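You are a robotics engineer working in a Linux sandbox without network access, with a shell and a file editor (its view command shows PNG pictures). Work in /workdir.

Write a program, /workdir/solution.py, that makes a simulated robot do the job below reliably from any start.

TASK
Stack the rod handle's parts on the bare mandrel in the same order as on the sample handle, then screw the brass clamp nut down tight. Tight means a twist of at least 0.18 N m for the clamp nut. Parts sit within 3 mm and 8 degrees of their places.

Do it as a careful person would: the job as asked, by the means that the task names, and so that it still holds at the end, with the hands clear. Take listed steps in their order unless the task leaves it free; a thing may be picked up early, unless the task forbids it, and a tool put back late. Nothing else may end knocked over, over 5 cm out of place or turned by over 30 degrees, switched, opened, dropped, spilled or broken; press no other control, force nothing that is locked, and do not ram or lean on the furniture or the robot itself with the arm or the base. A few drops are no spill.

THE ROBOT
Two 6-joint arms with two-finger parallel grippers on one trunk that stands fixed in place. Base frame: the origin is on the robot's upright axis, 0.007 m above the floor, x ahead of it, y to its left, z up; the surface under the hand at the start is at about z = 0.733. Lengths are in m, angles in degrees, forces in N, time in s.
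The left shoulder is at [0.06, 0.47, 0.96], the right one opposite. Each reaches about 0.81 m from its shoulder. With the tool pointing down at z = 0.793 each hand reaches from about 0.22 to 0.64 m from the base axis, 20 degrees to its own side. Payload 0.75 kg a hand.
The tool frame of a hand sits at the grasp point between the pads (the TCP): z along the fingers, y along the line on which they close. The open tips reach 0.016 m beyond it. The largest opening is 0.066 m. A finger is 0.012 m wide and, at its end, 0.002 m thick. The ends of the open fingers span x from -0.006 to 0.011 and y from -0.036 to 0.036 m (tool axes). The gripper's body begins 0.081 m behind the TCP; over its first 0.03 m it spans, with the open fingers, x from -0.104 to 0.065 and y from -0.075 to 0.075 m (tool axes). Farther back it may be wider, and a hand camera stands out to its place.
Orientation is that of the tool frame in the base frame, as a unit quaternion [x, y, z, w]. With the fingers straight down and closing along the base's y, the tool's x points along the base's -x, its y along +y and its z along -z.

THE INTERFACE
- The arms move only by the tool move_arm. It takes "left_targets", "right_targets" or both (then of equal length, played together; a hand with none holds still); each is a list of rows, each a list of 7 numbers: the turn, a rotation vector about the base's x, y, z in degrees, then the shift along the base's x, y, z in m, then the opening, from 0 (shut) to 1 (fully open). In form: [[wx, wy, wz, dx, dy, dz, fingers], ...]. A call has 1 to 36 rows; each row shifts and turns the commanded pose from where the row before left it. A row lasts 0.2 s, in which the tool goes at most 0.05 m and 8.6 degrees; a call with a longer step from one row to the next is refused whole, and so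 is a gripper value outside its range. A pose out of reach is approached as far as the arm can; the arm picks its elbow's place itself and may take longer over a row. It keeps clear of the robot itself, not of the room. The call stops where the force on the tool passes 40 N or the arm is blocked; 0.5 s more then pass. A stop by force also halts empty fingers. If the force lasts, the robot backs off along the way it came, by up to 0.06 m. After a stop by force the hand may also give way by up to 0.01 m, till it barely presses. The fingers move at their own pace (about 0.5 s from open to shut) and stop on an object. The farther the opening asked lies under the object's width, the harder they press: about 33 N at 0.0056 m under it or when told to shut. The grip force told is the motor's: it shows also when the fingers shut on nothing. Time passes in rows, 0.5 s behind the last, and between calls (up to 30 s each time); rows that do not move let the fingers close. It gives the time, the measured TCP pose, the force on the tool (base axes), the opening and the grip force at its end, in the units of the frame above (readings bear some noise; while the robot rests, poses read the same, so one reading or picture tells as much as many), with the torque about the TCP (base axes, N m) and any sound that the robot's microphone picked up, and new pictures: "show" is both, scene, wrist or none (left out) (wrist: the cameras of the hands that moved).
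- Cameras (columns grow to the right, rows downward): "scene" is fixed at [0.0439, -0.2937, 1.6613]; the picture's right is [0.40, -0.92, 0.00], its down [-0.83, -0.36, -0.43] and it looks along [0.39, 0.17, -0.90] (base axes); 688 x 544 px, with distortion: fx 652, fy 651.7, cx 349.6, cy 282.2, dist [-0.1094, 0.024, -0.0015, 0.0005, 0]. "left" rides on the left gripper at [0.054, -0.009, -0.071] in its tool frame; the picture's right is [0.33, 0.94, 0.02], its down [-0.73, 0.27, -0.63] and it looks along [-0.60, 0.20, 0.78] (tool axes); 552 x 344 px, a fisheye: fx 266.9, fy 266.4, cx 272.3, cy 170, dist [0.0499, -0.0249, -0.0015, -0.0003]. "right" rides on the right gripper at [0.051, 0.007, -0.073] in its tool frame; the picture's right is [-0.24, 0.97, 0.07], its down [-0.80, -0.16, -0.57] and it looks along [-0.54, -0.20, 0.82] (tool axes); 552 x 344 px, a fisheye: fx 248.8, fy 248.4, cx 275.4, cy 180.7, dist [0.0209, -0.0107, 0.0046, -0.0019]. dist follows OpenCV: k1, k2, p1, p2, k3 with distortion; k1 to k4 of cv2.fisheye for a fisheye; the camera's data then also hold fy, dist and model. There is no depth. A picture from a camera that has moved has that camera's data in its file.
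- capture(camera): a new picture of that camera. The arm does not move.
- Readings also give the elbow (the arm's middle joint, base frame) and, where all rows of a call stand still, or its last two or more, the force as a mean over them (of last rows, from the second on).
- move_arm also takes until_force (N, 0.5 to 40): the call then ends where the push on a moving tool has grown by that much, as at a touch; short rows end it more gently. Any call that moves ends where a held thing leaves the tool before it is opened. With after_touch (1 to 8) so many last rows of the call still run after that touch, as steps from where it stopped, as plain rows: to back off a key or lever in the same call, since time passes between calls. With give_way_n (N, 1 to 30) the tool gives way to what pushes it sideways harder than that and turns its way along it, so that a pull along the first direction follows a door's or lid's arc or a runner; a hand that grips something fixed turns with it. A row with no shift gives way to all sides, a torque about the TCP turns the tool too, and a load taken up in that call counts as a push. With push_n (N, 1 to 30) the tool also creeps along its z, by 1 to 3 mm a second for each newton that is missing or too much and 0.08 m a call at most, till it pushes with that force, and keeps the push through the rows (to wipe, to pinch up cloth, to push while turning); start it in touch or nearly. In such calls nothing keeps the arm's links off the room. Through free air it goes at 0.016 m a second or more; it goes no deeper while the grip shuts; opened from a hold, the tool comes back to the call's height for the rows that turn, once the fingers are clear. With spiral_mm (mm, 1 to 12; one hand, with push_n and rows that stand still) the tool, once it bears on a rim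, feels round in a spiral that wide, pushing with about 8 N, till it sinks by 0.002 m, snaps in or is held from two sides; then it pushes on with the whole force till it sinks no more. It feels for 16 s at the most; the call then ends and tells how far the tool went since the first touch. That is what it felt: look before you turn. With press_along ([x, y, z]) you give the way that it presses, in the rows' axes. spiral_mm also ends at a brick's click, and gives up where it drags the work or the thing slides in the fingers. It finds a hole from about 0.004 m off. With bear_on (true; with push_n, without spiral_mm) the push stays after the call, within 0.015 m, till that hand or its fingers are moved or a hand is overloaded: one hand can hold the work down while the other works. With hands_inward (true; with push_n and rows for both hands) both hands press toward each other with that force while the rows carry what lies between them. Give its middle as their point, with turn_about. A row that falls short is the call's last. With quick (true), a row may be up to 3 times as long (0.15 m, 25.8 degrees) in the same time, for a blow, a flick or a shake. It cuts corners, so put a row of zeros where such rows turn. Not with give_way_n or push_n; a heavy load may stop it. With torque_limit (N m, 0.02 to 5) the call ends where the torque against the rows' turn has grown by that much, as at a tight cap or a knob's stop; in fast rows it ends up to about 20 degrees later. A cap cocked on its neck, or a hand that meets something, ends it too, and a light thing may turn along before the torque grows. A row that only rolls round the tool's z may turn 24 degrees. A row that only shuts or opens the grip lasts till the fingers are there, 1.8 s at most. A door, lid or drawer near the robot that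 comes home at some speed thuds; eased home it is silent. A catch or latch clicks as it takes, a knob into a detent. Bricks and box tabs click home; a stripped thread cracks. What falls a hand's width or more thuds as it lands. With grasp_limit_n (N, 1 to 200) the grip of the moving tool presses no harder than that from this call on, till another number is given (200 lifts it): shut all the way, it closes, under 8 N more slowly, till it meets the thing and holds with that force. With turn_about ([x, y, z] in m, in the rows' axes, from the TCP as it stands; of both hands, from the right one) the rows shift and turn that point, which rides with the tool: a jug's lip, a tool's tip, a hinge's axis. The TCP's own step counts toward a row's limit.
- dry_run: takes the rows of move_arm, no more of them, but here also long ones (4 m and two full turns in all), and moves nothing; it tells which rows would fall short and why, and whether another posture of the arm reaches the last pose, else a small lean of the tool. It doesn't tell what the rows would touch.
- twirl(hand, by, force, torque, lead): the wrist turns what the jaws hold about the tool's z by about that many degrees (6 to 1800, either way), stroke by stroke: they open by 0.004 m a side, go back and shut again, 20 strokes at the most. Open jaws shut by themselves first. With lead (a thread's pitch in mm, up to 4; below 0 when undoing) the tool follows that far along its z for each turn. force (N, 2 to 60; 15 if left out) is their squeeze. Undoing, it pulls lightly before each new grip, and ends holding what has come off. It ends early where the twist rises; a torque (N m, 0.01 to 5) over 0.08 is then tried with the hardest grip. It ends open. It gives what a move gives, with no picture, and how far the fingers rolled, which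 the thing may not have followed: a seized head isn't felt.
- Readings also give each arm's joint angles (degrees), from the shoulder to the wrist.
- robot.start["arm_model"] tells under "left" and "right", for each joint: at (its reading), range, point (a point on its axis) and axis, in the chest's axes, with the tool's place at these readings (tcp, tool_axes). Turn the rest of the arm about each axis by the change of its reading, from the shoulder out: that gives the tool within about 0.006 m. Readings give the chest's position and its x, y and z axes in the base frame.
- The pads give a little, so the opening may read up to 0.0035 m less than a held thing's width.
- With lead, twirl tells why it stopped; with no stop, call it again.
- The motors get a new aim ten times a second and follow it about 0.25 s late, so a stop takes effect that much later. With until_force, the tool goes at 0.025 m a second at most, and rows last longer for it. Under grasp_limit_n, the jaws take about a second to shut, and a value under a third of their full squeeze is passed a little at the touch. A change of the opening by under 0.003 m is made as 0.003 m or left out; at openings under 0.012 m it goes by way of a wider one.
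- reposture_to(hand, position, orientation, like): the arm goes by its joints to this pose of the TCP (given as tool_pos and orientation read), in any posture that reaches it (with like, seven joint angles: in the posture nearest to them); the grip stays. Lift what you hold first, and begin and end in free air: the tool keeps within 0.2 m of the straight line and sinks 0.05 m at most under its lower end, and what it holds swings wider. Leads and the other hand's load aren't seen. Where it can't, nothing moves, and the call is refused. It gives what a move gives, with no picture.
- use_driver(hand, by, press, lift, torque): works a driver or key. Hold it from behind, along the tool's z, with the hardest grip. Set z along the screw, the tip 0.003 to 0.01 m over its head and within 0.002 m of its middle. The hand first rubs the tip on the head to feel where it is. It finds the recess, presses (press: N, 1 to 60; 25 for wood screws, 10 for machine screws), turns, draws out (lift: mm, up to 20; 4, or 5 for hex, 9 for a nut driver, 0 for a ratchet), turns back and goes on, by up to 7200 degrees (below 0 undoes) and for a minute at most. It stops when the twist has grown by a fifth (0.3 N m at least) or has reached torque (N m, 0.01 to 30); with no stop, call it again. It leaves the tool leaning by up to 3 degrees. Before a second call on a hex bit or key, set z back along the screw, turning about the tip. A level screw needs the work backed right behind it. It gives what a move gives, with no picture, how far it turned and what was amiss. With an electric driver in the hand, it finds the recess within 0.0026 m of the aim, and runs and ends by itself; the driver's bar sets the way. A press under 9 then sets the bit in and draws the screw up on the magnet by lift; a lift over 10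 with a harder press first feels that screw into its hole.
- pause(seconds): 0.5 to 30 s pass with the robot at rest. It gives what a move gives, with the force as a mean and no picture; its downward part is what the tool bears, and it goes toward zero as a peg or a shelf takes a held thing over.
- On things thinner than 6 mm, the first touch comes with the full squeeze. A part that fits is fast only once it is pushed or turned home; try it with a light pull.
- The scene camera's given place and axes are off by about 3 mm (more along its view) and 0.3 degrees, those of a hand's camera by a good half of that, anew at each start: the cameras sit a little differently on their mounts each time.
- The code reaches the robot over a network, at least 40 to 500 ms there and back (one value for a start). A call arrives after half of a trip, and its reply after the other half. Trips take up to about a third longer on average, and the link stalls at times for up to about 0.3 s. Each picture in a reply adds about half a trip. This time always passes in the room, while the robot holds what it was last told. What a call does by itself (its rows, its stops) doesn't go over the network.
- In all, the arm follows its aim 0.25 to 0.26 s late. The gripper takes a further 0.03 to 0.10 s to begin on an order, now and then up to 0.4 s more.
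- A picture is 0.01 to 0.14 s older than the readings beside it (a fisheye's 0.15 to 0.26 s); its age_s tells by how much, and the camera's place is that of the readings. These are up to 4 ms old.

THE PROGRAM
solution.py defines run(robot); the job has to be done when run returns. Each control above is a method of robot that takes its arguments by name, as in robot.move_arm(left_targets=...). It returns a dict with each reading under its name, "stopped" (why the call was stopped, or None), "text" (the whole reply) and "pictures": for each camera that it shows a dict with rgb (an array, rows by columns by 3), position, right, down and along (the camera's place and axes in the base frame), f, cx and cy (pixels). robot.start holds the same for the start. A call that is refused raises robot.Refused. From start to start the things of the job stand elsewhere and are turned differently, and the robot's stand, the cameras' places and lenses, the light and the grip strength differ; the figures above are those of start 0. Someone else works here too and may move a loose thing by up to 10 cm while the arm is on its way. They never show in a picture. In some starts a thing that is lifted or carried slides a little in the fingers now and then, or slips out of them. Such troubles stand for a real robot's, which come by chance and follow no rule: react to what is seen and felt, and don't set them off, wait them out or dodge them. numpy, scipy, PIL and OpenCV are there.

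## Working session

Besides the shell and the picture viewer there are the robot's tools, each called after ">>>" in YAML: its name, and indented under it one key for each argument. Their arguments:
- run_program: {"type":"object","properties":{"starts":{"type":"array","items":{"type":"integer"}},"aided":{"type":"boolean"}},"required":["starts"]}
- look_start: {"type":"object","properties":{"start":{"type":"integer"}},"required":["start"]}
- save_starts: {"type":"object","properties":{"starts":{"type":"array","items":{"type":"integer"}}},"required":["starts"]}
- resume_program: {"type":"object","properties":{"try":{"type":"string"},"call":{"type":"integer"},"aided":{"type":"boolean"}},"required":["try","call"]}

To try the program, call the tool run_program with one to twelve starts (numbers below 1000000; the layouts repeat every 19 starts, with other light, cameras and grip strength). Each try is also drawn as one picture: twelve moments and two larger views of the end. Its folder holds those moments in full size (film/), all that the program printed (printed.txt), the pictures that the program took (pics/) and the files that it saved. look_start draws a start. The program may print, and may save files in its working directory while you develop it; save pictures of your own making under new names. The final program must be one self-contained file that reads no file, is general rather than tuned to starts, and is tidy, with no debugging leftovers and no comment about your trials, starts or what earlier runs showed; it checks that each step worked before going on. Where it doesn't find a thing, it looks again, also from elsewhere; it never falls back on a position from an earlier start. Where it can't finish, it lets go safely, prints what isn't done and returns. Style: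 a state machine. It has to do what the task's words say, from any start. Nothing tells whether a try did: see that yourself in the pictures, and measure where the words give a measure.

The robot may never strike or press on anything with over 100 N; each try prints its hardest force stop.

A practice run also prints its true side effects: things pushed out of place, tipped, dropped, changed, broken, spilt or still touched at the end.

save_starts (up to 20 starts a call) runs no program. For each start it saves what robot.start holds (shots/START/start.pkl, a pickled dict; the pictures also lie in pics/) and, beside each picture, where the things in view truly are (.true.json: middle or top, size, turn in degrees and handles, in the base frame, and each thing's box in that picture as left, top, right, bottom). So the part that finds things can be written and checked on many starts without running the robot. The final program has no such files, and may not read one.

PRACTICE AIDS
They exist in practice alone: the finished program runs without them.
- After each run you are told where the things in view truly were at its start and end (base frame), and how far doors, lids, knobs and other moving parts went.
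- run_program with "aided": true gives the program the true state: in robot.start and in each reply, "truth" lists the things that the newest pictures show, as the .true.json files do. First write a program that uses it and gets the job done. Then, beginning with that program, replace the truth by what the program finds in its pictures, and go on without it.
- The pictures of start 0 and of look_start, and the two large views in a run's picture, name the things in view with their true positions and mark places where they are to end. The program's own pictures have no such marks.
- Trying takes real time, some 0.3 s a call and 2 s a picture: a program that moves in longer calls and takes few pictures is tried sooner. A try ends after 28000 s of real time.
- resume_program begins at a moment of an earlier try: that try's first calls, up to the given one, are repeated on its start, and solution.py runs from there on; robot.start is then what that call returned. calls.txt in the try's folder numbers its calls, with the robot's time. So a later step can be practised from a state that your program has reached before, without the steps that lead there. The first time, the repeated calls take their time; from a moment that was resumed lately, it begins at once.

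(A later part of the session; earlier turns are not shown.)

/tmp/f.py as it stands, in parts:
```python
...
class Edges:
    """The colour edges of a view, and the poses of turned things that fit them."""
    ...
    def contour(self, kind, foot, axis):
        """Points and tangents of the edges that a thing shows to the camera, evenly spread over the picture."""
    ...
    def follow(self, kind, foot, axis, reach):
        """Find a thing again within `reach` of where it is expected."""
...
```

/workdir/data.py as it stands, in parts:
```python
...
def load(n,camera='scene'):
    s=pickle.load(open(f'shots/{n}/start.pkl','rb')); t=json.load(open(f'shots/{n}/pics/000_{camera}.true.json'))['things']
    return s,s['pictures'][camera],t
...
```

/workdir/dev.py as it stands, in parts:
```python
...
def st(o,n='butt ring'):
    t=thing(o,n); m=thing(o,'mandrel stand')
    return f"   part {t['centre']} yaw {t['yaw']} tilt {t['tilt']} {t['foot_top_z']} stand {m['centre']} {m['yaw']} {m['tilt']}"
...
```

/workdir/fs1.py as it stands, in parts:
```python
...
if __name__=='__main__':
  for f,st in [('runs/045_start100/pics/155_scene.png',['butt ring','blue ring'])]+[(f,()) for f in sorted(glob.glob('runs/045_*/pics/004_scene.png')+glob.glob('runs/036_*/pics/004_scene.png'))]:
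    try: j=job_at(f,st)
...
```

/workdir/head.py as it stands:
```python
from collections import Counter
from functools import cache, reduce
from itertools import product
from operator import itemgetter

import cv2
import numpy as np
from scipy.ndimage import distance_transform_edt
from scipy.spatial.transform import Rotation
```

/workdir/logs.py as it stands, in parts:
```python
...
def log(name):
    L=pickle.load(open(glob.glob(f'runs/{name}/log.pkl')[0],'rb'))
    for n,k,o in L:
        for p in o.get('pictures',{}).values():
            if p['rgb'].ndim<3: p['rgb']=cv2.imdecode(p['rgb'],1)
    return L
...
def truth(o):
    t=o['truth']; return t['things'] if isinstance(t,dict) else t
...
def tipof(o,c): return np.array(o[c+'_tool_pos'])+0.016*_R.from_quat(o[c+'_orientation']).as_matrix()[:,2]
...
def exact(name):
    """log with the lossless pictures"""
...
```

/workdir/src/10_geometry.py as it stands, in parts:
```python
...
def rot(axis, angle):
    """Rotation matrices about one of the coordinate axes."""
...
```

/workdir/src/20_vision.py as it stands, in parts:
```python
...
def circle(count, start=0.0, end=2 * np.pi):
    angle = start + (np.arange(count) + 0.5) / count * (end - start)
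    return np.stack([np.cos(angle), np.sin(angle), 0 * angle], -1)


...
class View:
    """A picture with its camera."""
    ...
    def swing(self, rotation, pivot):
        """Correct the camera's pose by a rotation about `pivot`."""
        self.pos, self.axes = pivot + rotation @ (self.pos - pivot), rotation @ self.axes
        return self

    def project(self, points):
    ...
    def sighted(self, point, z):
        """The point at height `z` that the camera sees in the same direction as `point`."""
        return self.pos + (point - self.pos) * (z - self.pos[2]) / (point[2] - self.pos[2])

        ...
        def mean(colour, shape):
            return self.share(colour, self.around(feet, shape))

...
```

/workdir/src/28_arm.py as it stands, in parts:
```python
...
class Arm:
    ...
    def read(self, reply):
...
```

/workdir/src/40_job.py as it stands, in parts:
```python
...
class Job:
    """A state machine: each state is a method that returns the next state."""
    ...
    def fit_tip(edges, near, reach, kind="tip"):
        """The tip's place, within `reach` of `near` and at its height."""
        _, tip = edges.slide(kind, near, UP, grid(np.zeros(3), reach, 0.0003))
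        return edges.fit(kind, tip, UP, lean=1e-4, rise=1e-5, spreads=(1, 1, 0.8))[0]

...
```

```bash
cd /workdir && cat lib.py; sed -n 75,140p src/20_vision.py; ls runs | tr '\n' ' ' | fold -w 200 | tail -8
```

```text
import glob
exec(open('head.py').read()+''.join(open(f).read() for f in sorted(glob.glob('src/*.py'))))
np.set_printoptions(precision=3,suppress=True,linewidth=200)
class View:
    """A picture with its camera."""

    def __init__(self, picture):
        self.data = picture
        self.pos = np.array(picture["position"])
        self.axes = np.array([picture["right"], picture["down"], picture["along"]]).T
        self.rgb = np.asarray(picture["rgb"], np.float32)
        self.tones, self.bare, self.field, self.grey, self.maps = None, None, None, None, {}

    def swing(self, rotation, pivot):
        """Correct the camera's pose by a rotation about `pivot`."""
        self.pos, self.axes = pivot + rotation @ (self.pos - pivot), rotation @ self.axes
        return self

    def project(self, points):
        x, y, z = np.moveaxis((points - self.pos) @ self.axes, -1, 0)
        k = self.data["dist"]
        if self.data["model"] == "fisheye":
            r = np.hypot(x, y) + 1e-12
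            t = np.arctan2(r, z)
            gain = t * (1 + t**2 * np.polyval(k[::-1], np.minimum(t**2, 2.0))) / r
            a, b = x * gain, y * gain
        else:
            x, y = x / z, y / z
            r2 = x * x + y * y
            gain = 1 + r2 * (k[0] + r2 * (k[1] + r2 * k[4]))
            a = x * gain + 2 * k[2] * x * y + k[3] * (r2 + 2 * x * x)
            b = y * gain + 2 * k[3] * x * y + k[2] * (r2 + 2 * y * y)
        return np.stack([self.data["f"] * a + self.data["cx"], self.data["fy"] * b + self.data["cy"]], -1)

    def sighted(self, point, z):
        """The point at height `z` that the camera sees in the same direction as `point`."""
        return self.pos + (point - self.pos) * (z - self.pos[2]) / (point[2] - self.pos[2])

    @staticmethod
    def pick(image, pixels):
        """The image's values at these pixels; zero outside it."""
        flat = pixels.reshape(-1, 2).astype(np.float32)
        rows = np.pad(flat, ((0, 1024 - len(flat) % 1024), (0, 0))).reshape(-1, 1024, 2)
        values = cv2.remap(image, rows, None, cv2.INTER_LINEAR)
        return values.reshape((-1,) + image.shape[2:])[:len(flat)].reshape(pixels.shape[:-1] + image.shape[2:])

    def balance(self, table_points):
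        """Find the bare table, whose colour is the main bright one at these points, and relate all colours to it.

        The field is the one piece of it that has most of the points. Other pieces may be floor of the same colour.
        """
        r, g, b = np.moveaxis(np.log(cv2.GaussianBlur(self.rgb, (0, 0), 0.8) + 12), -1, 0)
        tones = np.stack([(r + g + b) / 3, r - g, b - g], -1)
        seen = self.pick(cv2.blur(tones, (3, 3)), self.project(table_points)).reshape(-1, 3)
        seen = seen[seen[:, 0] > np.percentile(seen[seen[:, 0] > 0, 0], 90) - 0.35]
        seen = seen[::len(seen) // 600 + 1]
        alike = np.linalg.norm(seen[:, None, 1:] - seen[:, 1:], axis=-1) < 0.03
        tones = tones - np.median(seen[alike[alike.sum(1).argmax()]], 0)
        slope = np.hypot(*np.gradient(cv2.GaussianBlur(tones, (0, 0), 0.8), axis=(0, 1))).max(-1)
        plain = (slope < 0.022) & (np.hypot(tones[..., 1], tones[..., 2]) < 0.11) & (tones[..., 0] > -0.7)
        count, regions = cv2.connectedComponents(cv2.erode(plain.astype(np.uint8), None), connectivity=4)
        size = np.bincount(regions.ravel())
        light, red, blue = (np.bincount(regions.ravel(), tones[..., i].ravel()) / size for i in range(3))
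        bare = ((np.arange(count) > 0) & (size > 400) & (light > -0.3) & (np.hypot(red, blue) < 0.055))[regions].astype(np.float32)
        for width in (301, 91):
            tones -= cv2.blur(bare[..., None] * tones, (width, width)) / (cv2.blur(bare, (width, width)) + 0.02)[..., None]
        main = 1 + np.bincount(self.pick(bare * np.float32(regions), self.project(table_points).round()).astype(int).ravel(), minlength=2)[1:].argmax()
        self.tones, (self.bare, self.field) = tones, (cv2.dilate(np.uint8(mask), None, iterations=2) for mask in (bare, regions == main))
        self.grey = np.median(tones[(tones[..., 0] < -0.45) & (g > 3.5)], 0) * np.float32([0, 1, 1])
 027_start1 027_start10 027_start2 027_start3 027_start5 027_start6 027_start7 027_start8 027_start9 028_start1 028_start10 028_start2 028_start3 028_start5 028_start7 028_start9 029_start1 030_start1
 031_start2 032_start1 033_start1 034_start11 034_start12 034_start13 034_start14 034_start15 034_start16 034_start17 034_start3 034_start4 034_start6 034_start8 034_start9 035_start13 035_start14 035
_start17 035_start18 035_start23 035_start27 036_start14 036_start19 036_start20 036_start21 036_start24 036_start26 036_start29 036_start33 037_start19 038_start37 038_start38 039_start37 040_start37
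 041_start19 042_start19 043_start41 043_start44 043_start47 043_start49 043_start50 043_start53 043_start54 043_start55 044_start41 044_start47 044_start49 044_start58 044_start59 044_start61 045_sta
rt100 045_start101 045_start102 045_start103 045_start104 045_start105 045_start106 045_start107 045_start108 045_start109 046_start100 047_start100 048_start100 048_start57 048_start63 048_start64 04
8_start68 048_start71 048_start73 048_start74 049_start110 049_start111 049_start112 049_start113 049_start114 049_start115 049_start116 049_start117 049_start118 049_start119 049_start120 049_start12
1 050_start117 051_start117 052_start117 053_start111 053_start114 053_start115 053_start117 053_start120 053_start121 054_start122 054_start123 054_start124 054_start125 054_start126 054_start127 054
_start128 054_start129 054_start130 054_start131 054_start132 054_start133 055_start126 055_start128 
```

```bash
cd /workdir && cat > sa1.py <<'E'
import glob,re,numpy as np
num=lambda s:[float(x) for x in re.findall(r'-?\d+\.?\d*',s)]
for f in sorted(glob.glob('runs/0[345]*/notes.txt')):
    if f<'runs/034': continue
    T=open(f).read().split('\n'); reh=[l for l in T if 'rehearse' in l]
    ins=[num(l.split('IN')[1]) for l in T if ' IN [' in l]; sts=[num(l.split('STOPPED')[1]) for l in T if 'STOPPED' in l]
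    if not reh or len(ins)<5: continue
    ag=[num(l.split('again')[1]) for l in T if 'again' in l]
    ins=np.array(ins); st=num(reh[0].split('stray')[1])
    print(f[5:-10].replace('start',''),'again z',ag[0][2] if ag else '-','stray',st[:2],'sole0 %.1f end %.1f'%(sts[0][2],ins[-1,3]),'hit %.1f %.1f sd %.1f %.1f'%(*ins[:,:2].mean(0),*ins[:,:2].std(0)),'tries',len(ins)+len(sts),'/',len(ins),'askew',sum('askew' in l for l in T),'notgo',sum('not go on' in l for l in T))
E
python sa1.py
```

```text
034_11 again z - stray [-0.4, 0.4] sole0 6.5 end 6.5 hit -0.5 0.4 sd 0.3 0.4 tries 37 / 11 askew 0 notgo 0
034_12 again z - stray [-0.4, -0.4] sole0 -4.4 end -4.6 hit -0.2 0.1 sd 0.7 0.5 tries 29 / 11 askew 0 notgo 1
034_13 again z - stray [-0.3, -0.2] sole0 -1.9 end -1.9 hit 0.0 -0.3 sd 0.3 0.2 tries 9 / 7 askew 0 notgo 0
034_15 again z - stray [0.6, -0.2] sole0 4.2 end 4.2 hit -0.0 0.5 sd 0.5 0.4 tries 15 / 11 askew 0 notgo 0
034_16 again z - stray [-0.3, 0.5] sole0 6.4 end 6.4 hit 0.4 0.0 sd 0.3 0.2 tries 9 / 8 askew 0 notgo 0
034_17 again z - stray [0.4, -0.4] sole0 4.1 end 4.1 hit -0.1 0.0 sd 0.4 0.4 tries 17 / 11 askew 1 notgo 0
034_3 again z - stray [-0.8, 0.8] sole0 2.3 end 2.3 hit -0.0 0.4 sd 0.6 0.4 tries 17 / 11 askew 0 notgo 0
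034_4 again z - stray [0.0, 0.5] sole0 0.9 end 0.9 hit 0.1 -0.1 sd 0.5 0.4 tries 22 / 11 askew 0 notgo 0
034_6 again z - stray [-0.4, 0.1] sole0 -1.5 end -4.2 hit 0.5 0.0 sd 0.7 0.5 tries 25 / 11 askew 0 notgo 0
034_8 again z - stray [-1.0, -0.0] sole0 1.0 end 0.1 hit 0.3 -0.0 sd 0.3 0.4 tries 44 / 11 askew 0 notgo 1
034_9 again z - stray [-0.4, 0.0] sole0 2.0 end 1.5 hit -0.4 -0.3 sd 0.5 0.3 tries 24 / 11 askew 0 notgo 1
035_13 again z - stray [-0.3, -0.0] sole0 -1.8 end -2.5 hit 0.8 0.2 sd 0.4 0.2 tries 13 / 10 askew 0 notgo 0
035_17 again z - stray [0.0, -0.2] sole0 -5.1 end 3.6 hit -1.9 0.1 sd 1.2 0.6 tries 57 / 10 askew 4 notgo 2
035_18 again z - stray [0.4, 0.5] sole0 2.6 end 2.2 hit 0.2 -0.4 sd 0.3 0.3 tries 13 / 10 askew 0 notgo 0
035_23 again z - stray [0.0, 0.1] sole0 0.8 end 0.9 hit -0.2 -0.2 sd 0.4 0.5 tries 34 / 11 askew 0 notgo 1
035_27 again z - stray [0.1, 0.1] sole0 2.7 end 3.5 hit -0.2 0.1 sd 0.6 0.2 tries 25 / 10 askew 0 notgo 0
036_14 again z - stray [0.8, -0.4] sole0 -4.1 end -5.3 hit -0.3 -0.1 sd 0.8 0.3 tries 49 / 10 askew 0 notgo 1
036_19 again z - stray [0.2, 0.5] sole0 -0.2 end -3.9 hit 0.4 -0.6 sd 0.9 0.4 tries 81 / 10 askew 0 notgo 6
036_20 again z - stray [0.4, 0.2] sole0 7.0 end 7.7 hit 0.6 -0.6 sd 0.6 0.4 tries 41 / 10 askew 0 notgo 1
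036_21 again z - stray [-0.1, -0.8] sole0 4.8 end 4.2 hit 0.4 0.1 sd 0.5 0.2 tries 35 / 11 askew 2 notgo 0
036_24 again z - stray [0.0, -0.4] sole0 2.6 end 2.5 hit -0.2 0.1 sd 0.4 0.3 tries 17 / 10 askew 1 notgo 0
036_26 again z - stray [0.3, -0.4] sole0 5.1 end 2.5 hit -1.4 -0.1 sd 0.6 0.2 tries 25 / 10 askew 1 notgo 0
036_29 again z - stray [-0.4, -0.8] sole0 9.4 end 10.4 hit -0.1 0.5 sd 0.6 0.5 tries 25 / 10 askew 0 notgo 0
036_33 again z - stray [0.5, -0.3] sole0 1.4 end 0.3 hit -0.8 0.0 sd 0.5 0.4 tries 18 / 10 askew 0 notgo 0
043_44 again z - stray [0.4, -0.4] sole0 -1.7 end -2.1 hit -0.3 -0.1 sd 0.4 0.4 tries 13 / 10 askew 0 notgo 0
043_47 again z - stray [-0.3, 0.1] sole0 0.9 end 3.2 hit 0.3 0.1 sd 0.5 0.3 tries 11 / 7 askew 0 notgo 0
043_49 again z - stray [-0.5, 0.7] sole0 3.4 end -8.0 hit -0.6 -0.5 sd 0.9 0.5 tries 45 / 10 askew 0 notgo 2
043_50 again z - stray [-1.0, 0.7] sole0 1.6 end 1.2 hit 0.1 0.1 sd 0.4 0.3 tries 27 / 10 askew 3 notgo 0
043_53 again z - stray [-0.5, 0.4] sole0 1.2 end 0.9 hit -0.0 -0.4 sd 0.2 0.3 tries 13 / 10 askew 0 notgo 0
043_54 again z - stray [0.6, -0.8] sole0 3.8 end -0.4 hit -0.6 -0.1 sd 0.3 0.5 tries 24 / 10 askew 0 notgo 0
043_55 again z - stray [0.1, 0.1] sole0 -0.3 end -0.8 hit -0.7 -0.4 sd 0.5 0.4 tries 34 / 10 askew 0 notgo 1
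044_41 again z - stray [-0.5, 0.7] sole0 3.7 end 6.1 hit 0.9 0.4 sd 0.3 0.4 tries 19 / 6 askew 0 notgo 0
044_47 again z - stray [-0.4, -0.1] sole0 3.1 end 3.0 hit -0.2 0.4 sd 0.6 0.4 tries 17 / 10 askew 0 notgo 0
044_49 again z - stray [-0.2, 0.2] sole0 4.0 end 3.2 hit -0.7 -0.0 sd 0.6 0.2 tries 14 / 10 askew 0 notgo 0
044_58 again z - stray [0.3, -0.3] sole0 3.6 end 3.3 hit 0.2 0.1 sd 0.3 0.2 tries 14 / 10 askew 0 notgo 0
044_59 again z - stray [-0.3, -0.6] sole0 1.3 end 0.4 hit -0.0 0.3 sd 0.4 0.2 tries 20 / 10 askew 0 notgo 0
044_61 again z - stray [1.3, -0.4] sole0 0.8 end 1.7 hit -1.0 -0.2 sd 0.4 0.4 tries 25 / 10 askew 0 notgo 0
048_100 again z - stray [0.1, -0.6] sole0 -1.8 end -1.8 hit 0.1 0.2 sd 0.6 0.3 tries 12 / 10 askew 0 notgo 0
048_57 again z - stray [0.2, -0.3] sole0 3.0 end 0.9 hit -0.0 0.2 sd 0.6 0.4 tries 18 / 10 askew 0 notgo 0
048_63 again z - stray [0.7, -0.4] sole0 1.3 end 1.3 hit -0.1 0.0 sd 0.2 0.3 tries 12 / 10 askew 0 notgo 0
048_64 again z - stray [0.3, -0.0] sole0 -1.9 end -2.5 hit 0.1 -0.1 sd 0.4 0.3 tries 13 / 10 askew 0 notgo 0
048_68 again z - stray [-0.3, 0.3] sole0 3.0 end 2.5 hit -0.0 0.2 sd 0.3 0.2 tries 14 / 10 askew 0 notgo 0
048_71 again z - stray [0.4, -0.0] sole0 -0.9 end -1.4 hit 0.6 0.1 sd 0.5 0.2 tries 17 / 10 askew 0 notgo 0
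048_73 again z - stray [1.2, -0.5] sole0 5.7 end 6.0 hit -0.9 -0.1 sd 0.6 0.5 tries 23 / 10 askew 1 notgo 0
048_74 again z - stray [0.0, 0.2] sole0 4.2 end 4.2 hit -0.8 -0.3 sd 0.4 0.2 tries 16 / 10 askew 0 notgo 0
053_111 again z -1.5 stray [-0.6, 0.0] sole0 2.5 end 3.7 hit 0.5 0.3 sd 0.4 0.3 tries 18 / 10 askew 0 notgo 0
053_114 again z 1.0 stray [-0.6, -0.1] sole0 3.8 end 0.2 hit 0.1 -0.1 sd 0.8 0.3 tries 21 / 10 askew 0 notgo 0
053_115 again z 1.3 stray [0.4, 0.0] sole0 6.3 end 5.7 hit 0.1 -0.1 sd 0.4 0.3 tries 15 / 10 askew 1 notgo 0
053_117 again z 0.5 stray [-0.8, 0.9] sole0 0.0 end -0.1 hit -0.4 0.1 sd 0.5 0.4 tries 53 / 10 askew 0 notgo 2
053_120 again z -0.1 stray [0.5, -0.2] sole0 -0.1 end -1.5 hit -0.4 -0.1 sd 0.4 0.4 tries 16 / 10 askew 0 notgo 0
053_121 again z -4.0 stray [1.1, 0.3] sole0 5.8 end 5.1 hit -0.3 -0.0 sd 0.3 0.4 tries 16 / 10 askew 0 notgo 0
055_126 again z -0.9 stray [-0.2, -0.0] sole0 0.0 end -0.3 hit 0.3 -0.5 sd 0.5 0.3 tries 18 / 10 askew 5 notgo 0
055_128 again z -1.5 stray [-0.0, -0.2] sole0 -4.1 end -5.5 hit -0.0 0.1 sd 0.7 0.6 tries 25 / 10 askew 0 notgo 0
```

```bash
cd /workdir && cat > z1.py <<'E'
import sys,cv2,numpy as np
x0,y0,w,h,k,cols=map(int,sys.argv[1].split(',')); T=[]
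for a in sys.argv[2:]:
    r,fs=a.split(':')
    for f in fs.split(','):
        im=cv2.resize(cv2.imread(f'runs/{r}/pics/{f}.png')[y0:y0+h,x0:x0+w],None,fx=k,fy=k,interpolation=cv2.INTER_CUBIC); cv2.putText(im,r[:3]+' '+f,(4,14),0,.5,(0,0,255)); T.append(im)
T+=[0*T[0]]*(-len(T)%cols)
cv2.imwrite('v/a.png',np.vstack([np.hstack(T[i:i+cols]) for i in range(0,len(T),cols)]))
E
python z1.py 240,70,90,130,3,6 054_start128:016_left,653_left,664_left,675_left,862_left,882_left 055_start128:016_left,191_left,267_left,351_left,360_left,377_left
```

```text
(no output)
```

View /workdir/v/a.png

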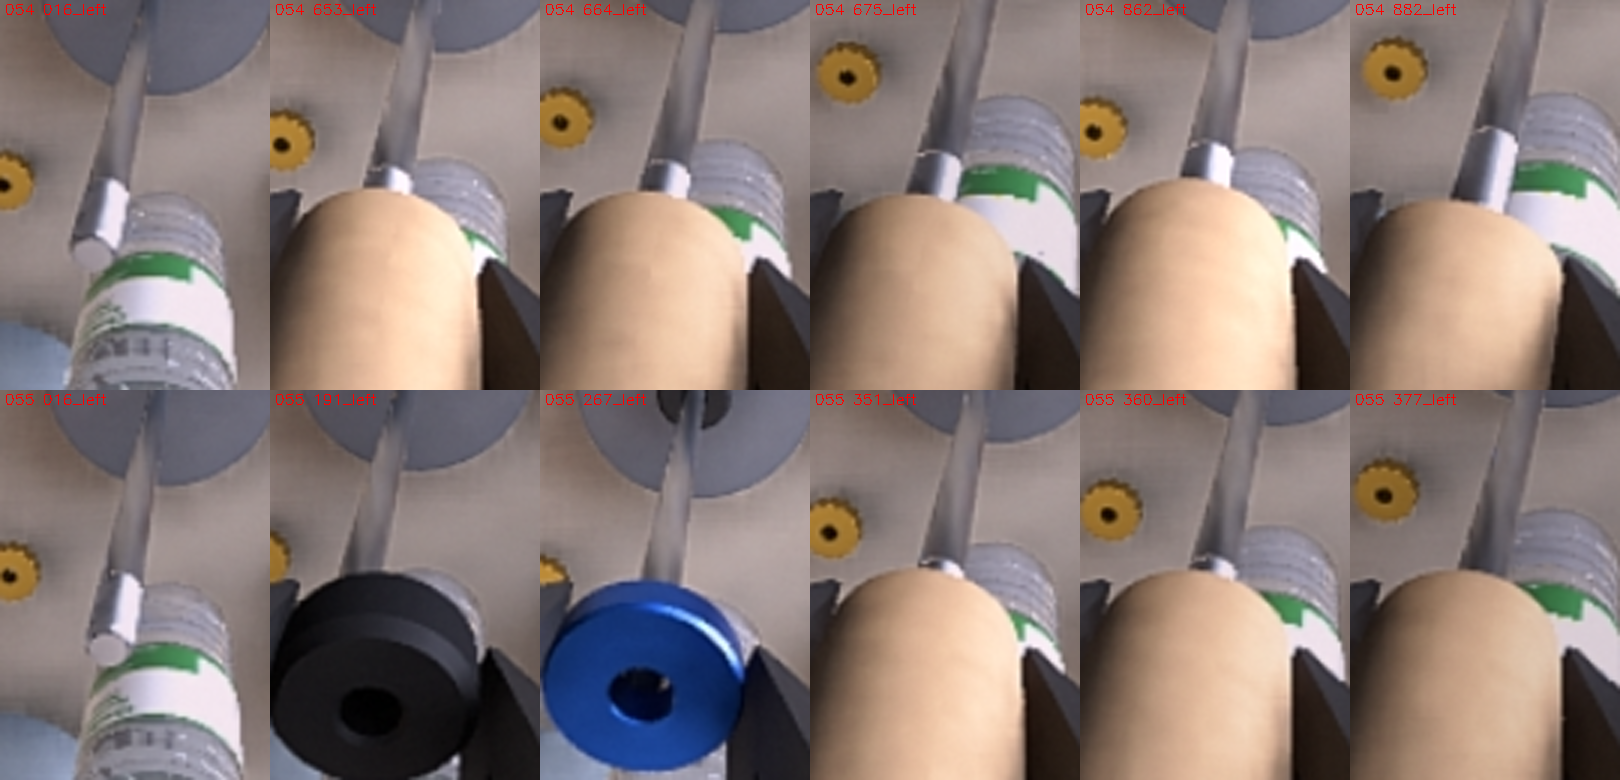

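```bash
cd /workdir && export OMP_NUM_THREADS=1 && cat > sa2.py <<'E'
from lib import *
import pickle,json,sys
S=pickle.load(open('runs/055_start128/snaps.pkl','rb')); k=min(k for k in S if k[1]=='thread'); s=S[k]
plumb,scale,tip=s['plumb'],s['scale'],s['tip']; eye=s['arms']['left']['eye']; print(eye,tip,s['way'])
ahead=rot(2,np.radians(s['way'][0]))
def pic(r,i):
    j=json.load(open(f'runs/{r}/pics/{i:03d}_left.json')); j['rgb']=cv2.imread(f'runs/{r}/pics/{i:03d}_left.png')[...,::-1]; j.setdefault('f',j.get('fx')); return j
L0=pickle.load(open('runs/055_start128/log.pkl','rb'))[0][2]; T0=Rotation.from_quat(L0['left_orientation']).as_matrix()
M=T0.T@View(pic('055_start128',0)).axes
def get(r,i):
    v=View(pic(r,i)); T=v.axes@M.T; pos=v.pos-T@eye; return v.swing(plumb,pos),pos,plumb@T
for r in ('054_start128','055_start128'):
    for i in (13,16):
        v,pos,T=get(r,i); e=Edges(v,scale)
        print(r,i,'hand',(pos-tip)@ahead*1000,'rod',(Job.fit_tip(e,tip,0.005,'rod')-tip)@ahead*1000,'tip',(Job.fit_tip(e,tip,0.005)-tip)@ahead*1000)
np.set_printoptions(precision=1)
for r,kind,seq in (('054_start128','butt ring',(236,238,249,250,258,259,267,268,276,277,287,288,298,299,307,308,316,317,332)),('054_start128','long cork',(640,642,653,654,664,665,675,676)),('054_start128','long cork',(853,855,862,863,871,872,882,883))):
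    held=np.zeros(3),np.array([0,0,-1.]); print(kind)
    for i in seq:
        v,pos,T=get(r,i); e=Edges(v,scale)
        foot,axis,ag=e.follow(kind,pos+T@held[0],T@held[1],0.006); held=(foot-pos)@T,axis@T
        print(i,'hand',(pos-tip)@ahead*1000,'held',held[0]*1000,np.degrees(held[1][:2]),round(ag,2),*(('tip',(Job.fit_tip(e,tip,0.005,'rod')-tip)@ahead*1000) if pos[2]>1 else ('foot',(v.sighted(foot,pos[2])-tip)@ahead*1000)))
E
python sa2.py | tr -s ' '
```

```text
[ 0.052 -0.01 -0.086] [0.379 0.107 0.976] (np.float64(-48.621854913964825), 0)
054_start128 13 hand [-3.563 -0.014 47.752] rod [ 0.314 0.528 -0. ] tip [-0.231 0.329 -0. ]
054_start128 16 hand [-0.149 2.67 2.188] rod [ 0.711 0.04 -0. ] tip [-0.241 0.185 -0. ]
055_start128 13 hand [-4.053 -0.361 46.664] rod [-0.08 -0.013 -0. ] tip [-0.33 -0.043 -0. ]
055_start128 16 hand [-0.069 0.325 2.552] rod [ 0.695 0.007 -0. ] tip [ 0.014 -0.01 -0. ]
butt ring
236 hand [ -63.9 -88.1 -236.1] held [-0.6 0.2 0.8] [ 1.5 -0.5] 0.94 foot [ -63.8 -88. -236.1]
238 hand [-1.5 -2.8 49. ] held [-0.9 0.2 1. ] [ 2.1 -0.7] 0.94 tip [ 0.7 -0.1 -0. ]
249 hand [-0.7 4.8 -5.7] held [-0.8 0.2 0.1] [ 6.5 -0.8] 0.94 foot [ 0. 5. -5.7]
250 hand [ 0.5 -0.3 43.8] held [-0.9 0.2 -0. ] [ 7.3 -0.8] 0.94 tip [ 0.6 -0.4 -0. ]
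258 hand [ 2.9 -0.7 -4.3] held [-1. 0.1 0.1] [ 7.4 -0.5] 0.95 foot [ 3.8 -0.6 -4.3]
259 hand [-1.2 -1.1 42.5] held [-1. 0.1 0. ] [ 7.6 -0.6] 0.95 tip [ 1.9 -0.4 0. ]
267 hand [ 2.7 -0.7 -4.2] held [-1. 0.1 0. ] [ 7.4 -0.5] 0.94 foot [ 3.5 -0.6 -4.2]
268 hand [-1.4 -1.6 43.4] held [-0.9 0.2 -0.1] [ 7.6 -0.8] 0.92 tip [ 2. -0.2 -0. ]
276 hand [ 2.6 -1.1 -4.1] held [-0.9 0.2 0. ] [ 7.4 -0.5] 0.92 foot [ 3.5 -1. -4.1]
277 hand [-3. -1.6 42.5] held [-0.9 0.2 -0.1] [ 7.5 -0.7] 0.92 tip [ 2.2 -0.6 -0. ]
287 hand [ 2.5 -0.9 -4.1] held [-0.8 0.1 -0.1] [ 6.9 -0.1] 0.95 foot [ 3.3 -0.8 -4.1]
288 hand [-3.4 -1.8 45.1] held [-0.9 0.1 -0.1] [ 7.7 -0.5] 0.92 tip [ 1.8 -0.6 -0. ]
298 hand [ 2.2 -1.2 -3.9] held [-0.9 0.1 -0.1] [ 7.6 -0.6] 0.96 foot [ 3. -1.1 -3.9]
299 hand [-3.5 -2.6 44.7] held [-0.9 0.1 -0.1] [ 7.8 -0.5] 0.91 tip [ 2.3 -0.3 0. ]
307 hand [ 0.6 -1.2 -4.2] held [-0.9 0.1 -0.1] [ 7.3 -0.2] 0.96 foot [ 1.5 -1.1 -4.2]
308 hand [-3.2 -2. 43.5] held [-0.9 0.2 -0.1] [ 7.8 -0.5] 0.92 tip [ 2.2 -0.5 -0. ]
316 hand [ 2.9 -1. -3.7] held [-0.9 0.1 -0.1] [ 7.5 -0.3] 0.97 foot [ 3.8 -0.8 -3.7]
317 hand [-3. -1.8 44.9] held [-0.9 0.2 -0.2] [ 7.9 -0.4] 0.91 tip [ 2. -0.7 -0. ]
332 hand [ 3.9 0.1 -14.5] held [ 0.2 -0.2 -1.9] [ 7.8 -0.5] 0.9 foot [ 4.7 0.2 -14.5]
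long cork
640 hand [ -42.6 -92. -236.9] held [ 1.2 -0.3 -1. ] [-4.6 0.8] 0.85 foot [ -42.8 -91.5 -236.9]
642 hand [-0.9 -0.6 41.8] held [ 1.4 -0. -1. ] [-4.8 0.4] 0.84 tip [-0.5 0.1 -0. ]
653 hand [ 5.4 1.7 -6.4] held [ 1.5 -0. -1.1] [-6.1 0.2] 0.82 foot [ 4.5 1.8 -6.4]
654 hand [-0.3 -1.6 42.9] held [ 1.5 0. -1.2] [-6. 0.1] 0.83 tip [-0.4 0.2 -0. ]
664 hand [ 6.6 1.2 -7.6] held [ 1.9 -0. -1.7] [-11.5 0.1] 0.79 foot [ 5.6 1.4 -7.6]
665 hand [-0.5 -0.5 40.8] held [ 1.8 0.1 -1.7] [-11.5 -0. ] 0.84 tip [-0.7 0. -0. ]
675 hand [ 7.3 1.1 -9.1] held [ 2.5 -0. -2.4] [-15.4 0.2] 0.79 foot [ 6. 1.3 -9.1]
676 hand [ 1. -3. 41.] held [ 2.2 0.1 -2.1] [-15.4 0.1] 0.83 tip [-1.1 -0.6 -0. ]
long cork
853 hand [ -13.3 -130.5 -237.6] held [ 2.8 -0.3 -1.2] [-5. 0.9] 0.86 foot [ -14. -128.4 -237.6]
855 hand [ 3.5 -2.3 35.2] held [ 2.7 -0. -1. ] [-5.1 0.5] 0.82 tip [ 0.4 -0.1 -0. ]
862 hand [10.2 1.8 -6.5] held [ 2.8 -0. -1.2] [-6.2 0. ] 0.81 foot [ 7.9 1.9 -6.5]
863 hand [ 5. -1.2 35.4] held [ 2.9 -0. -1.3] [-6.2 0. ] 0.81 tip [ 0.1 -0.2 -0. ]
871 hand [11.2 0.7 -7.4] held [ 3.3 0. -1.6] [-10.3 -0.5] 0.81 foot [ 8.7 0.8 -7.4]
872 hand [ 6.3 -1.4 34. ] held [ 3.3 0. -1.7] [-10.2 -0.5] 0.83 tip [-0.1 -0.1 -0. ]
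882 hand [ 13.3 0.8 -11.2] held [ 1.9 0.8 -1.9] [-19.8 -2.1] 0.57 foot [ 12.4 1.9 -11.2]
883 hand [ 6.3 -0.2 36.9] held [ 4. 0.2 -3.9] [-26.3 -0.9] 0.75 tip [-0.4 -0.3 -0. ]
```

```bash
cd /workdir && export OMP_NUM_THREADS=1 && cat > sa3.py <<'E'
# true offset and tilt of the held part at each touch
import glob,re,sys,pickle,numpy as np
from logs import *
num=lambda s:[float(x) for x in re.findall(r'-?\d+\.?\d*',s)]
out=[]
for f in sorted(glob.glob('runs/0[45]*/notes.txt')):
    if f<'runs/043': continue
    T=open(f).read().split('\n'); run=f[5:-10]
    try: L=pickle.load(open(f'runs/{run}/log.pkl','rb')); S=pickle.load(open(f'runs/{run}/snaps.pkl','rb'))
    except Exception: continue
    for l in T:
        if ' IN [' in l or 'STOPPED' in l:
            v=num(l); i=int(v[0]); s=S[max(k for k in S if k[0]<i)]; o=L[i][2]
            if 'truth' not in o: break
            side=s['worker']; p=tipof(o,side); ts=[t for t in truth(o) if 'size' in t and np.linalg.norm(t['centre']-p)<0.05]; m=[t for t in truth(o) if t['name']=='mandrel stand']
            if not ts or not m: continue
            h=np.radians(s['way'][0]); d=(np.array(ts[0]['centre'])-m[0]['centre'])[:2]@np.array([[np.cos(h),-np.sin(h)],[np.sin(h),np.cos(h)]])*1000
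            out.append((run,i,s['kind'],'IN' in l,v[1:4],d,ts[0]['tilt']))
pickle.dump(out,open('sa3.pkl','wb'))
for k in sorted({o[2] for o in out}):
    t=np.array([o[6] for o in out if o[2]==k]); print(k,len(t),'in',sum(o[3] for o in out if o[2]==k),'tilt',np.percentile(t,[50,75,90,97]).round(1))
for o in out:
    if o[0]=='055_start126': print(o[1:4],o[4],o[5].round(1),o[6])
E
python sa3.py
```

```text
blue ring 92 in 58 tilt [ 3.   4.   5.  11.5]
burl ring 106 in 56 tilt [1. 2. 3. 3.]
butt ring 120 in 30 tilt [6. 7. 7. 8.]
clamp nut 38 in 0 tilt [0. 0. 0. 0.]
long cork 48 in 29 tilt [1.  1.  2.  4.6]
red ring 44 in 29 tilt [3. 3. 4. 4.]
reel seat 47 in 29 tilt [1.  1.  1.4 2. ]
short cork 42 in 27 tilt [1. 1. 2. 2.]
winding check 57 in 27 tilt [0. 0. 0. 1.]
(103, 'butt ring', False) [0.9, 4.9, 0.0] [1.4 5.2] 7
(117, 'butt ring', True) [0.2, -0.3, -10.1] [0. 0.] 7
(141, 'blue ring', False) [-1.6, 0.4, 0.1] [-2.2  0.4] 4
(150, 'blue ring', False) [0.0, -0.7, -0.4] [-0.4 -2.2] 4
(162, 'blue ring', True) [0.3, -0.6, -11.3] [-0.6 -0.8] 4
(229, 'long cork', True) [0.9, -0.8, -14.9] [0. 0.] 1
(280, 'burl ring', True) [1.4, -0.6, -10.8] [0. 0.] 3
(306, 'red ring', True) [-0.3, -0.7, -8.2] [-0.8  0.6] 4
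(371, 'reel seat', True) [0.1, 0.1, -16.2] [-0.6 -0.8] 0
(453, 'blue ring', True) [0.1, -0.3, -12.1] [-0.8  0.6] 4
(504, 'short cork', False) [1.0, -1.3, -0.5] [ 0.2 -1.4] 1
(516, 'short cork', True) [-0.3, 0.1, -13.7] [-1.4 -0.2] 1
(617, 'burl ring', True) [-0.3, -0.6, -9.4] [-1.4 -0.2] 2
(680, 'winding check', False) [-0.7, -0.0, -0.7] [0. 0.] 0
(688, 'winding check', False) [-0.5, -0.6, -1.1] [0. 0.] 0
(823, 'winding check', False) [0.0, -0.4, 1.5] [ 0.8 -0.6] 0
(836, 'winding check', False) [2.1, -1.0, -5.8] [0. 0.] 0
(957, 'winding check', True) [0.5, -0.9, -9.9] [ 0.8 -0.6] 0
```

```bash
cd /workdir && export OMP_NUM_THREADS=1 && grep -E "held|touch|askew" runs/055_start126/notes.txt | awk '$1>=630 && $1<=960' | tr -s ' ' | cut -c1-70; cat > sa4.py <<'E'
from lib import *
from logs import *
import sys
run=sys.argv[1]; L=exact(run); S=pickle.load(open(f'runs/{run}/snaps.pkl','rb')); T=[]
np.set_printoptions(precision=1)
for i in map(int,sys.argv[2].split(',')):
    s=S[max(k for k in S if k[0]<i)]; side=s['hand']; o=L[i][2]; v=View(o['pictures'][side]); A=Rotation.from_quat(o[side+'_orientation']).as_matrix(); p=tipof(o,side)
    e=Edges(v,s['scale']); foot,axis,ag=e.follow(s['kind'],p,-A[:,2],0.005)
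    for _ in range(3): foot,axis,ag=e.follow(s['kind'],foot,axis,0.004)
    print(i,(foot-p)@A*1000,np.degrees((axis@A)[:2]),round(ag,2))
    c=v.project(p).astype(int); x0,y0=c[0]-50,c[1]-45; im=cv2.resize(np.uint8(v.rgb[y0:y0+100,x0:x0+100,::-1]),None,fx=3,fy=3,interpolation=cv2.INTER_CUBIC); im0=im.copy()
    for q in v.project(e.contour(s['kind'],foot,axis)[0]): cv2.circle(im,tuple(((q-[x0,y0]+.5)*3).astype(int)),1,(0,255,0),-1)
    cv2.putText(im,str(i),(4,14),0,.5,(0,0,255)); T.append(np.vstack([im0,im]))
cv2.imwrite('v/a.png',np.hstack(T))
E
python sa4.py 055_start126 670,671,689,743,746
```

```text
632 touch True 3.5 [ 2.1 -1.5 -2. ] 0.67
633 held [ 0.5 -1.7 4.1] [-2.9 -0.6] 0.69 0.0221
670 touch True 2.5 [ 0.3 -0.9 0.5] 0.69
671 held [-1.5 0.2 1.2] [0. 7.9] 0.56 0.0217
673 held [-1.8 0. 1.8] [-1.3 4.1] 0.57 0.0217
681 held [-1.1 0.3 2.4] [-1.6 4.1] 0.63 0.0217
689 held [-1. 0.2 2.3] [-1.9 4.1] 0.63 0.0217
689 Setback: the winding check sits askew in the fingers
721 touch True 5.6 [-0.1 0.2 2.1] 0.73
743 touch True 0.5 [ 0.6 1.9 -2.8] 0.66
744 held [-0.4 0.2 3.6] [-2.4 -6.6] 0.6 0.0219
746 held [0.5 0.6 1.6] [-2.7 4.2] 0.56 0.0219
746 Setback: the winding check sits askew in the fingers
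783 touch True 5.8 [-0.7 -0.7 1.2] 0.7
813 touch True 0.4 [ 0.7 -2.3 -5.1] 0.71
814 held [-2.2 0.7 5.2] [1.1 4.7] 0.61 0.0217
816 held [-1.3 0.5 2.5] [-1.6 3.9] 0.51 0.0217
824 held [-2. 0.6 5.2] [-2.6 4.3] 0.58 0.0217
837 held [-2.1 0.4 4.7] [-3.5 4. ] 0.59 0.0217
837 Setback: the winding check sits askew in the fingers
867 touch True 5.3 [0.9 0.6 2.1] 0.67
868 held [-1.6 0.4 3. ] [-3.8 -5.6] 0.64 0.0217
870 held [-1.4 0.2 2. ] [-1.6 4.8] 0.55 0.0217
870 Setback: the winding check sits askew in the fingers
905 touch True 4.7 [1.1 0.4 3.5] 0.69
906 held [-1.1 0.4 1.5] [0.9 8. ] 0.64 0.0216
908 held [-1.2 0.8 1.9] [-2.5 5.1] 0.61 0.0215
908 Setback: the winding check sits askew in the fingers
944 touch True 4.1 [-0.5 -0.8 2.1] 0.7
945 held [-0.4 0.5 2.7] [-3.2 -2.3] 0.67 0.0217
947 held [ 1.5 0.2 -0.3] [-0.5 1.1] 0.53 0.0217
957 held [ 3. 0.1 -2.7] [ 0. -2.1] 0.6 0.0217
670 [-2.8  2.7  2.3] [11.8  1.9] 0.72
671 [-2.2  0.2  1.4] [11.1  1.3] 0.69
689 [-0.1  0.5  1.4] [5.9 1.3] 0.65
743 [-1.  -1.8  3.5] [11.9  4.2] 0.8
746 [ 2.7  0.3 -0.7] [3.1 1.7] 0.46
```

View /workdir/v/a.png

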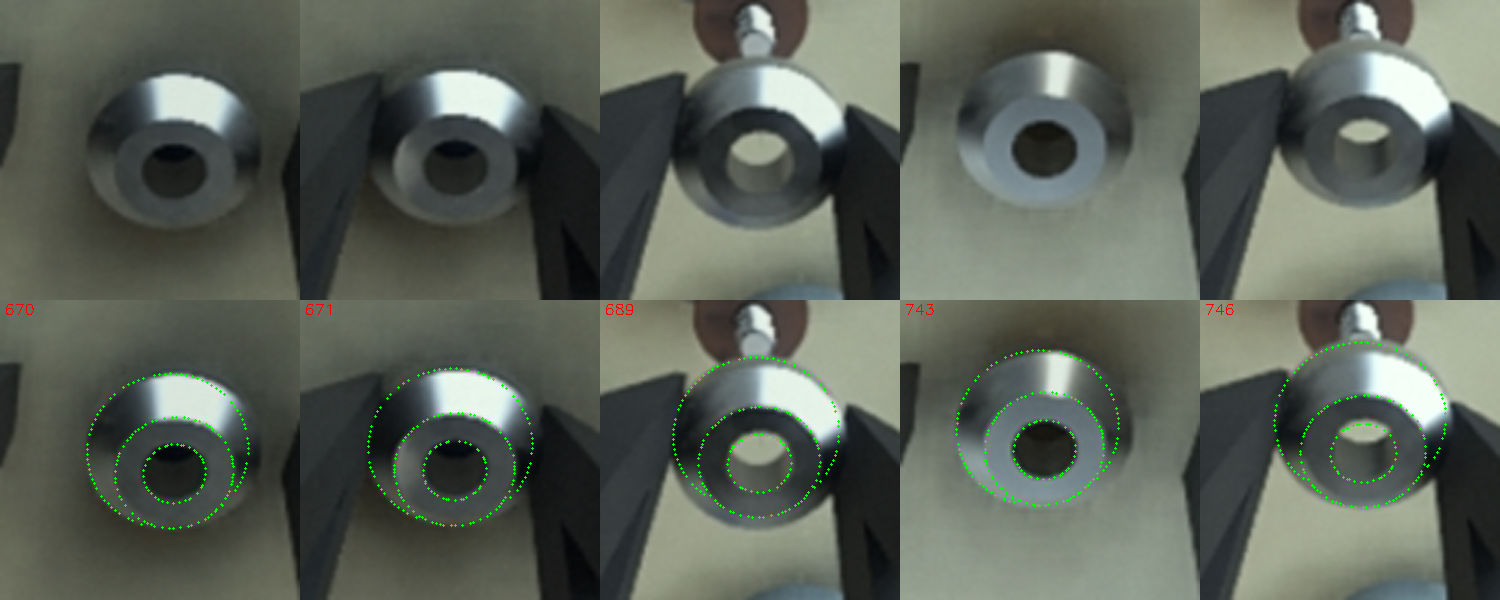

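```bash
cd /workdir && export OMP_NUM_THREADS=1 && cat > wc1.py <<'E'
from lib import *
from logs import *
import re
num=lambda s:[float(x) for x in re.findall(r'-?\d+\.?\d*',s)]
out=[]
for f in sorted(glob.glob('runs/0[345]*/notes.txt')):
    if f<'runs/036': continue
    run=f[5:-10]; T=open(f).read().split('\n')
    try: S=pickle.load(open(f'runs/{run}/snaps.pkl','rb'))
    except Exception: continue
    L=None
    for l in T:
        if ' held [' in l:
            v=num(l); i=int(v[0]); k=max(k for k in S if k[0]<i); s=S[k]
            if s['kind']!='winding check' or s['axis'][2]!=1: continue
            L=L or exact(run); side=s['hand']; o=L[i][2]
            if side not in o.get('pictures',{}): continue
            A=Rotation.from_quat(o[side+'_orientation']).as_matrix()
            out.append(dict(run=run,i=i,state=k[1],pic=o['pictures'][side],A=A,p=tipof(o,side),level=s['arms'][side]['level'],scale=s['scale'],held=np.array(v[1:4])/1000,agree=v[6]))
pickle.dump(out,open('wc1.pkl','wb')); print(len(out),Counter(o['state'] for o in out))
T=[]
for o in [o for o in out if o['state']=='grasp'][::5][:12]+[o for o in out if o['state']=='thread'][::7][:12]:
    v=View(o['pic']); c=v.project(o['p']+o['A']@o['held']).astype(int); x0,y0=c[0]-40,c[1]-36
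    im=cv2.resize(np.uint8(v.rgb[y0:y0+80,x0:x0+80,::-1]),None,fx=3,fy=3,interpolation=cv2.INTER_CUBIC); cv2.putText(im,o['run'][9:]+' '+str(o['i']),(4,14),0,.5,(0,0,255)); T.append(im)
T+=[0*T[0]]*(-len(T)%6); cv2.imwrite('v/a.png',np.vstack([np.hstack(T[i:i+6]) for i in range(0,len(T),6)]))
E
python wc1.py
```

```text
Traceback (most recent call last):
  File "/workdir/wc1.py", line 15, in <module>
    if s['kind']!='winding check' or s['axis'][2]!=1: continue
                                     ~^^^^^^^^
KeyError: 'axis'
```

View /workdir/v/a.png

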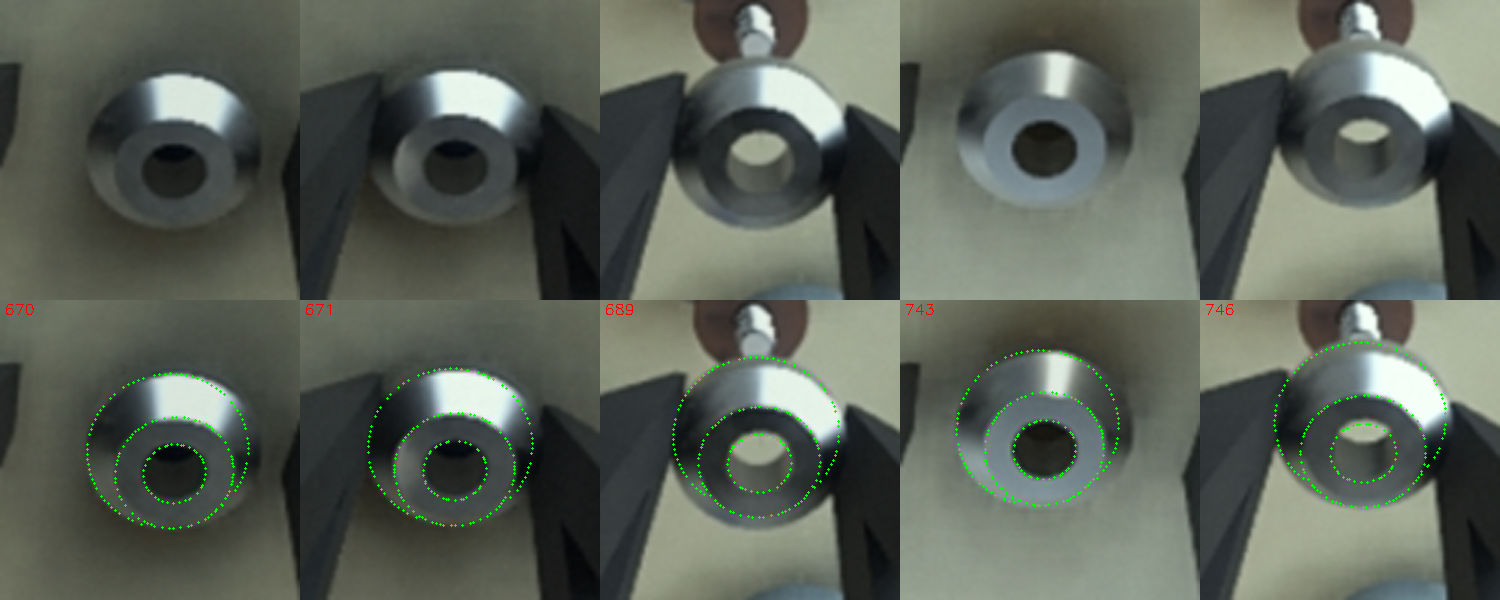

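```bash
cd /workdir && export OMP_NUM_THREADS=1 && sed -i "s/s\['axis'\]\[2\]!=1/s.get('axis',UP)[2]!=1/" wc1.py && python wc1.py
```

```text
203 Counter({'thread': 142, 'grasp': 61})
```

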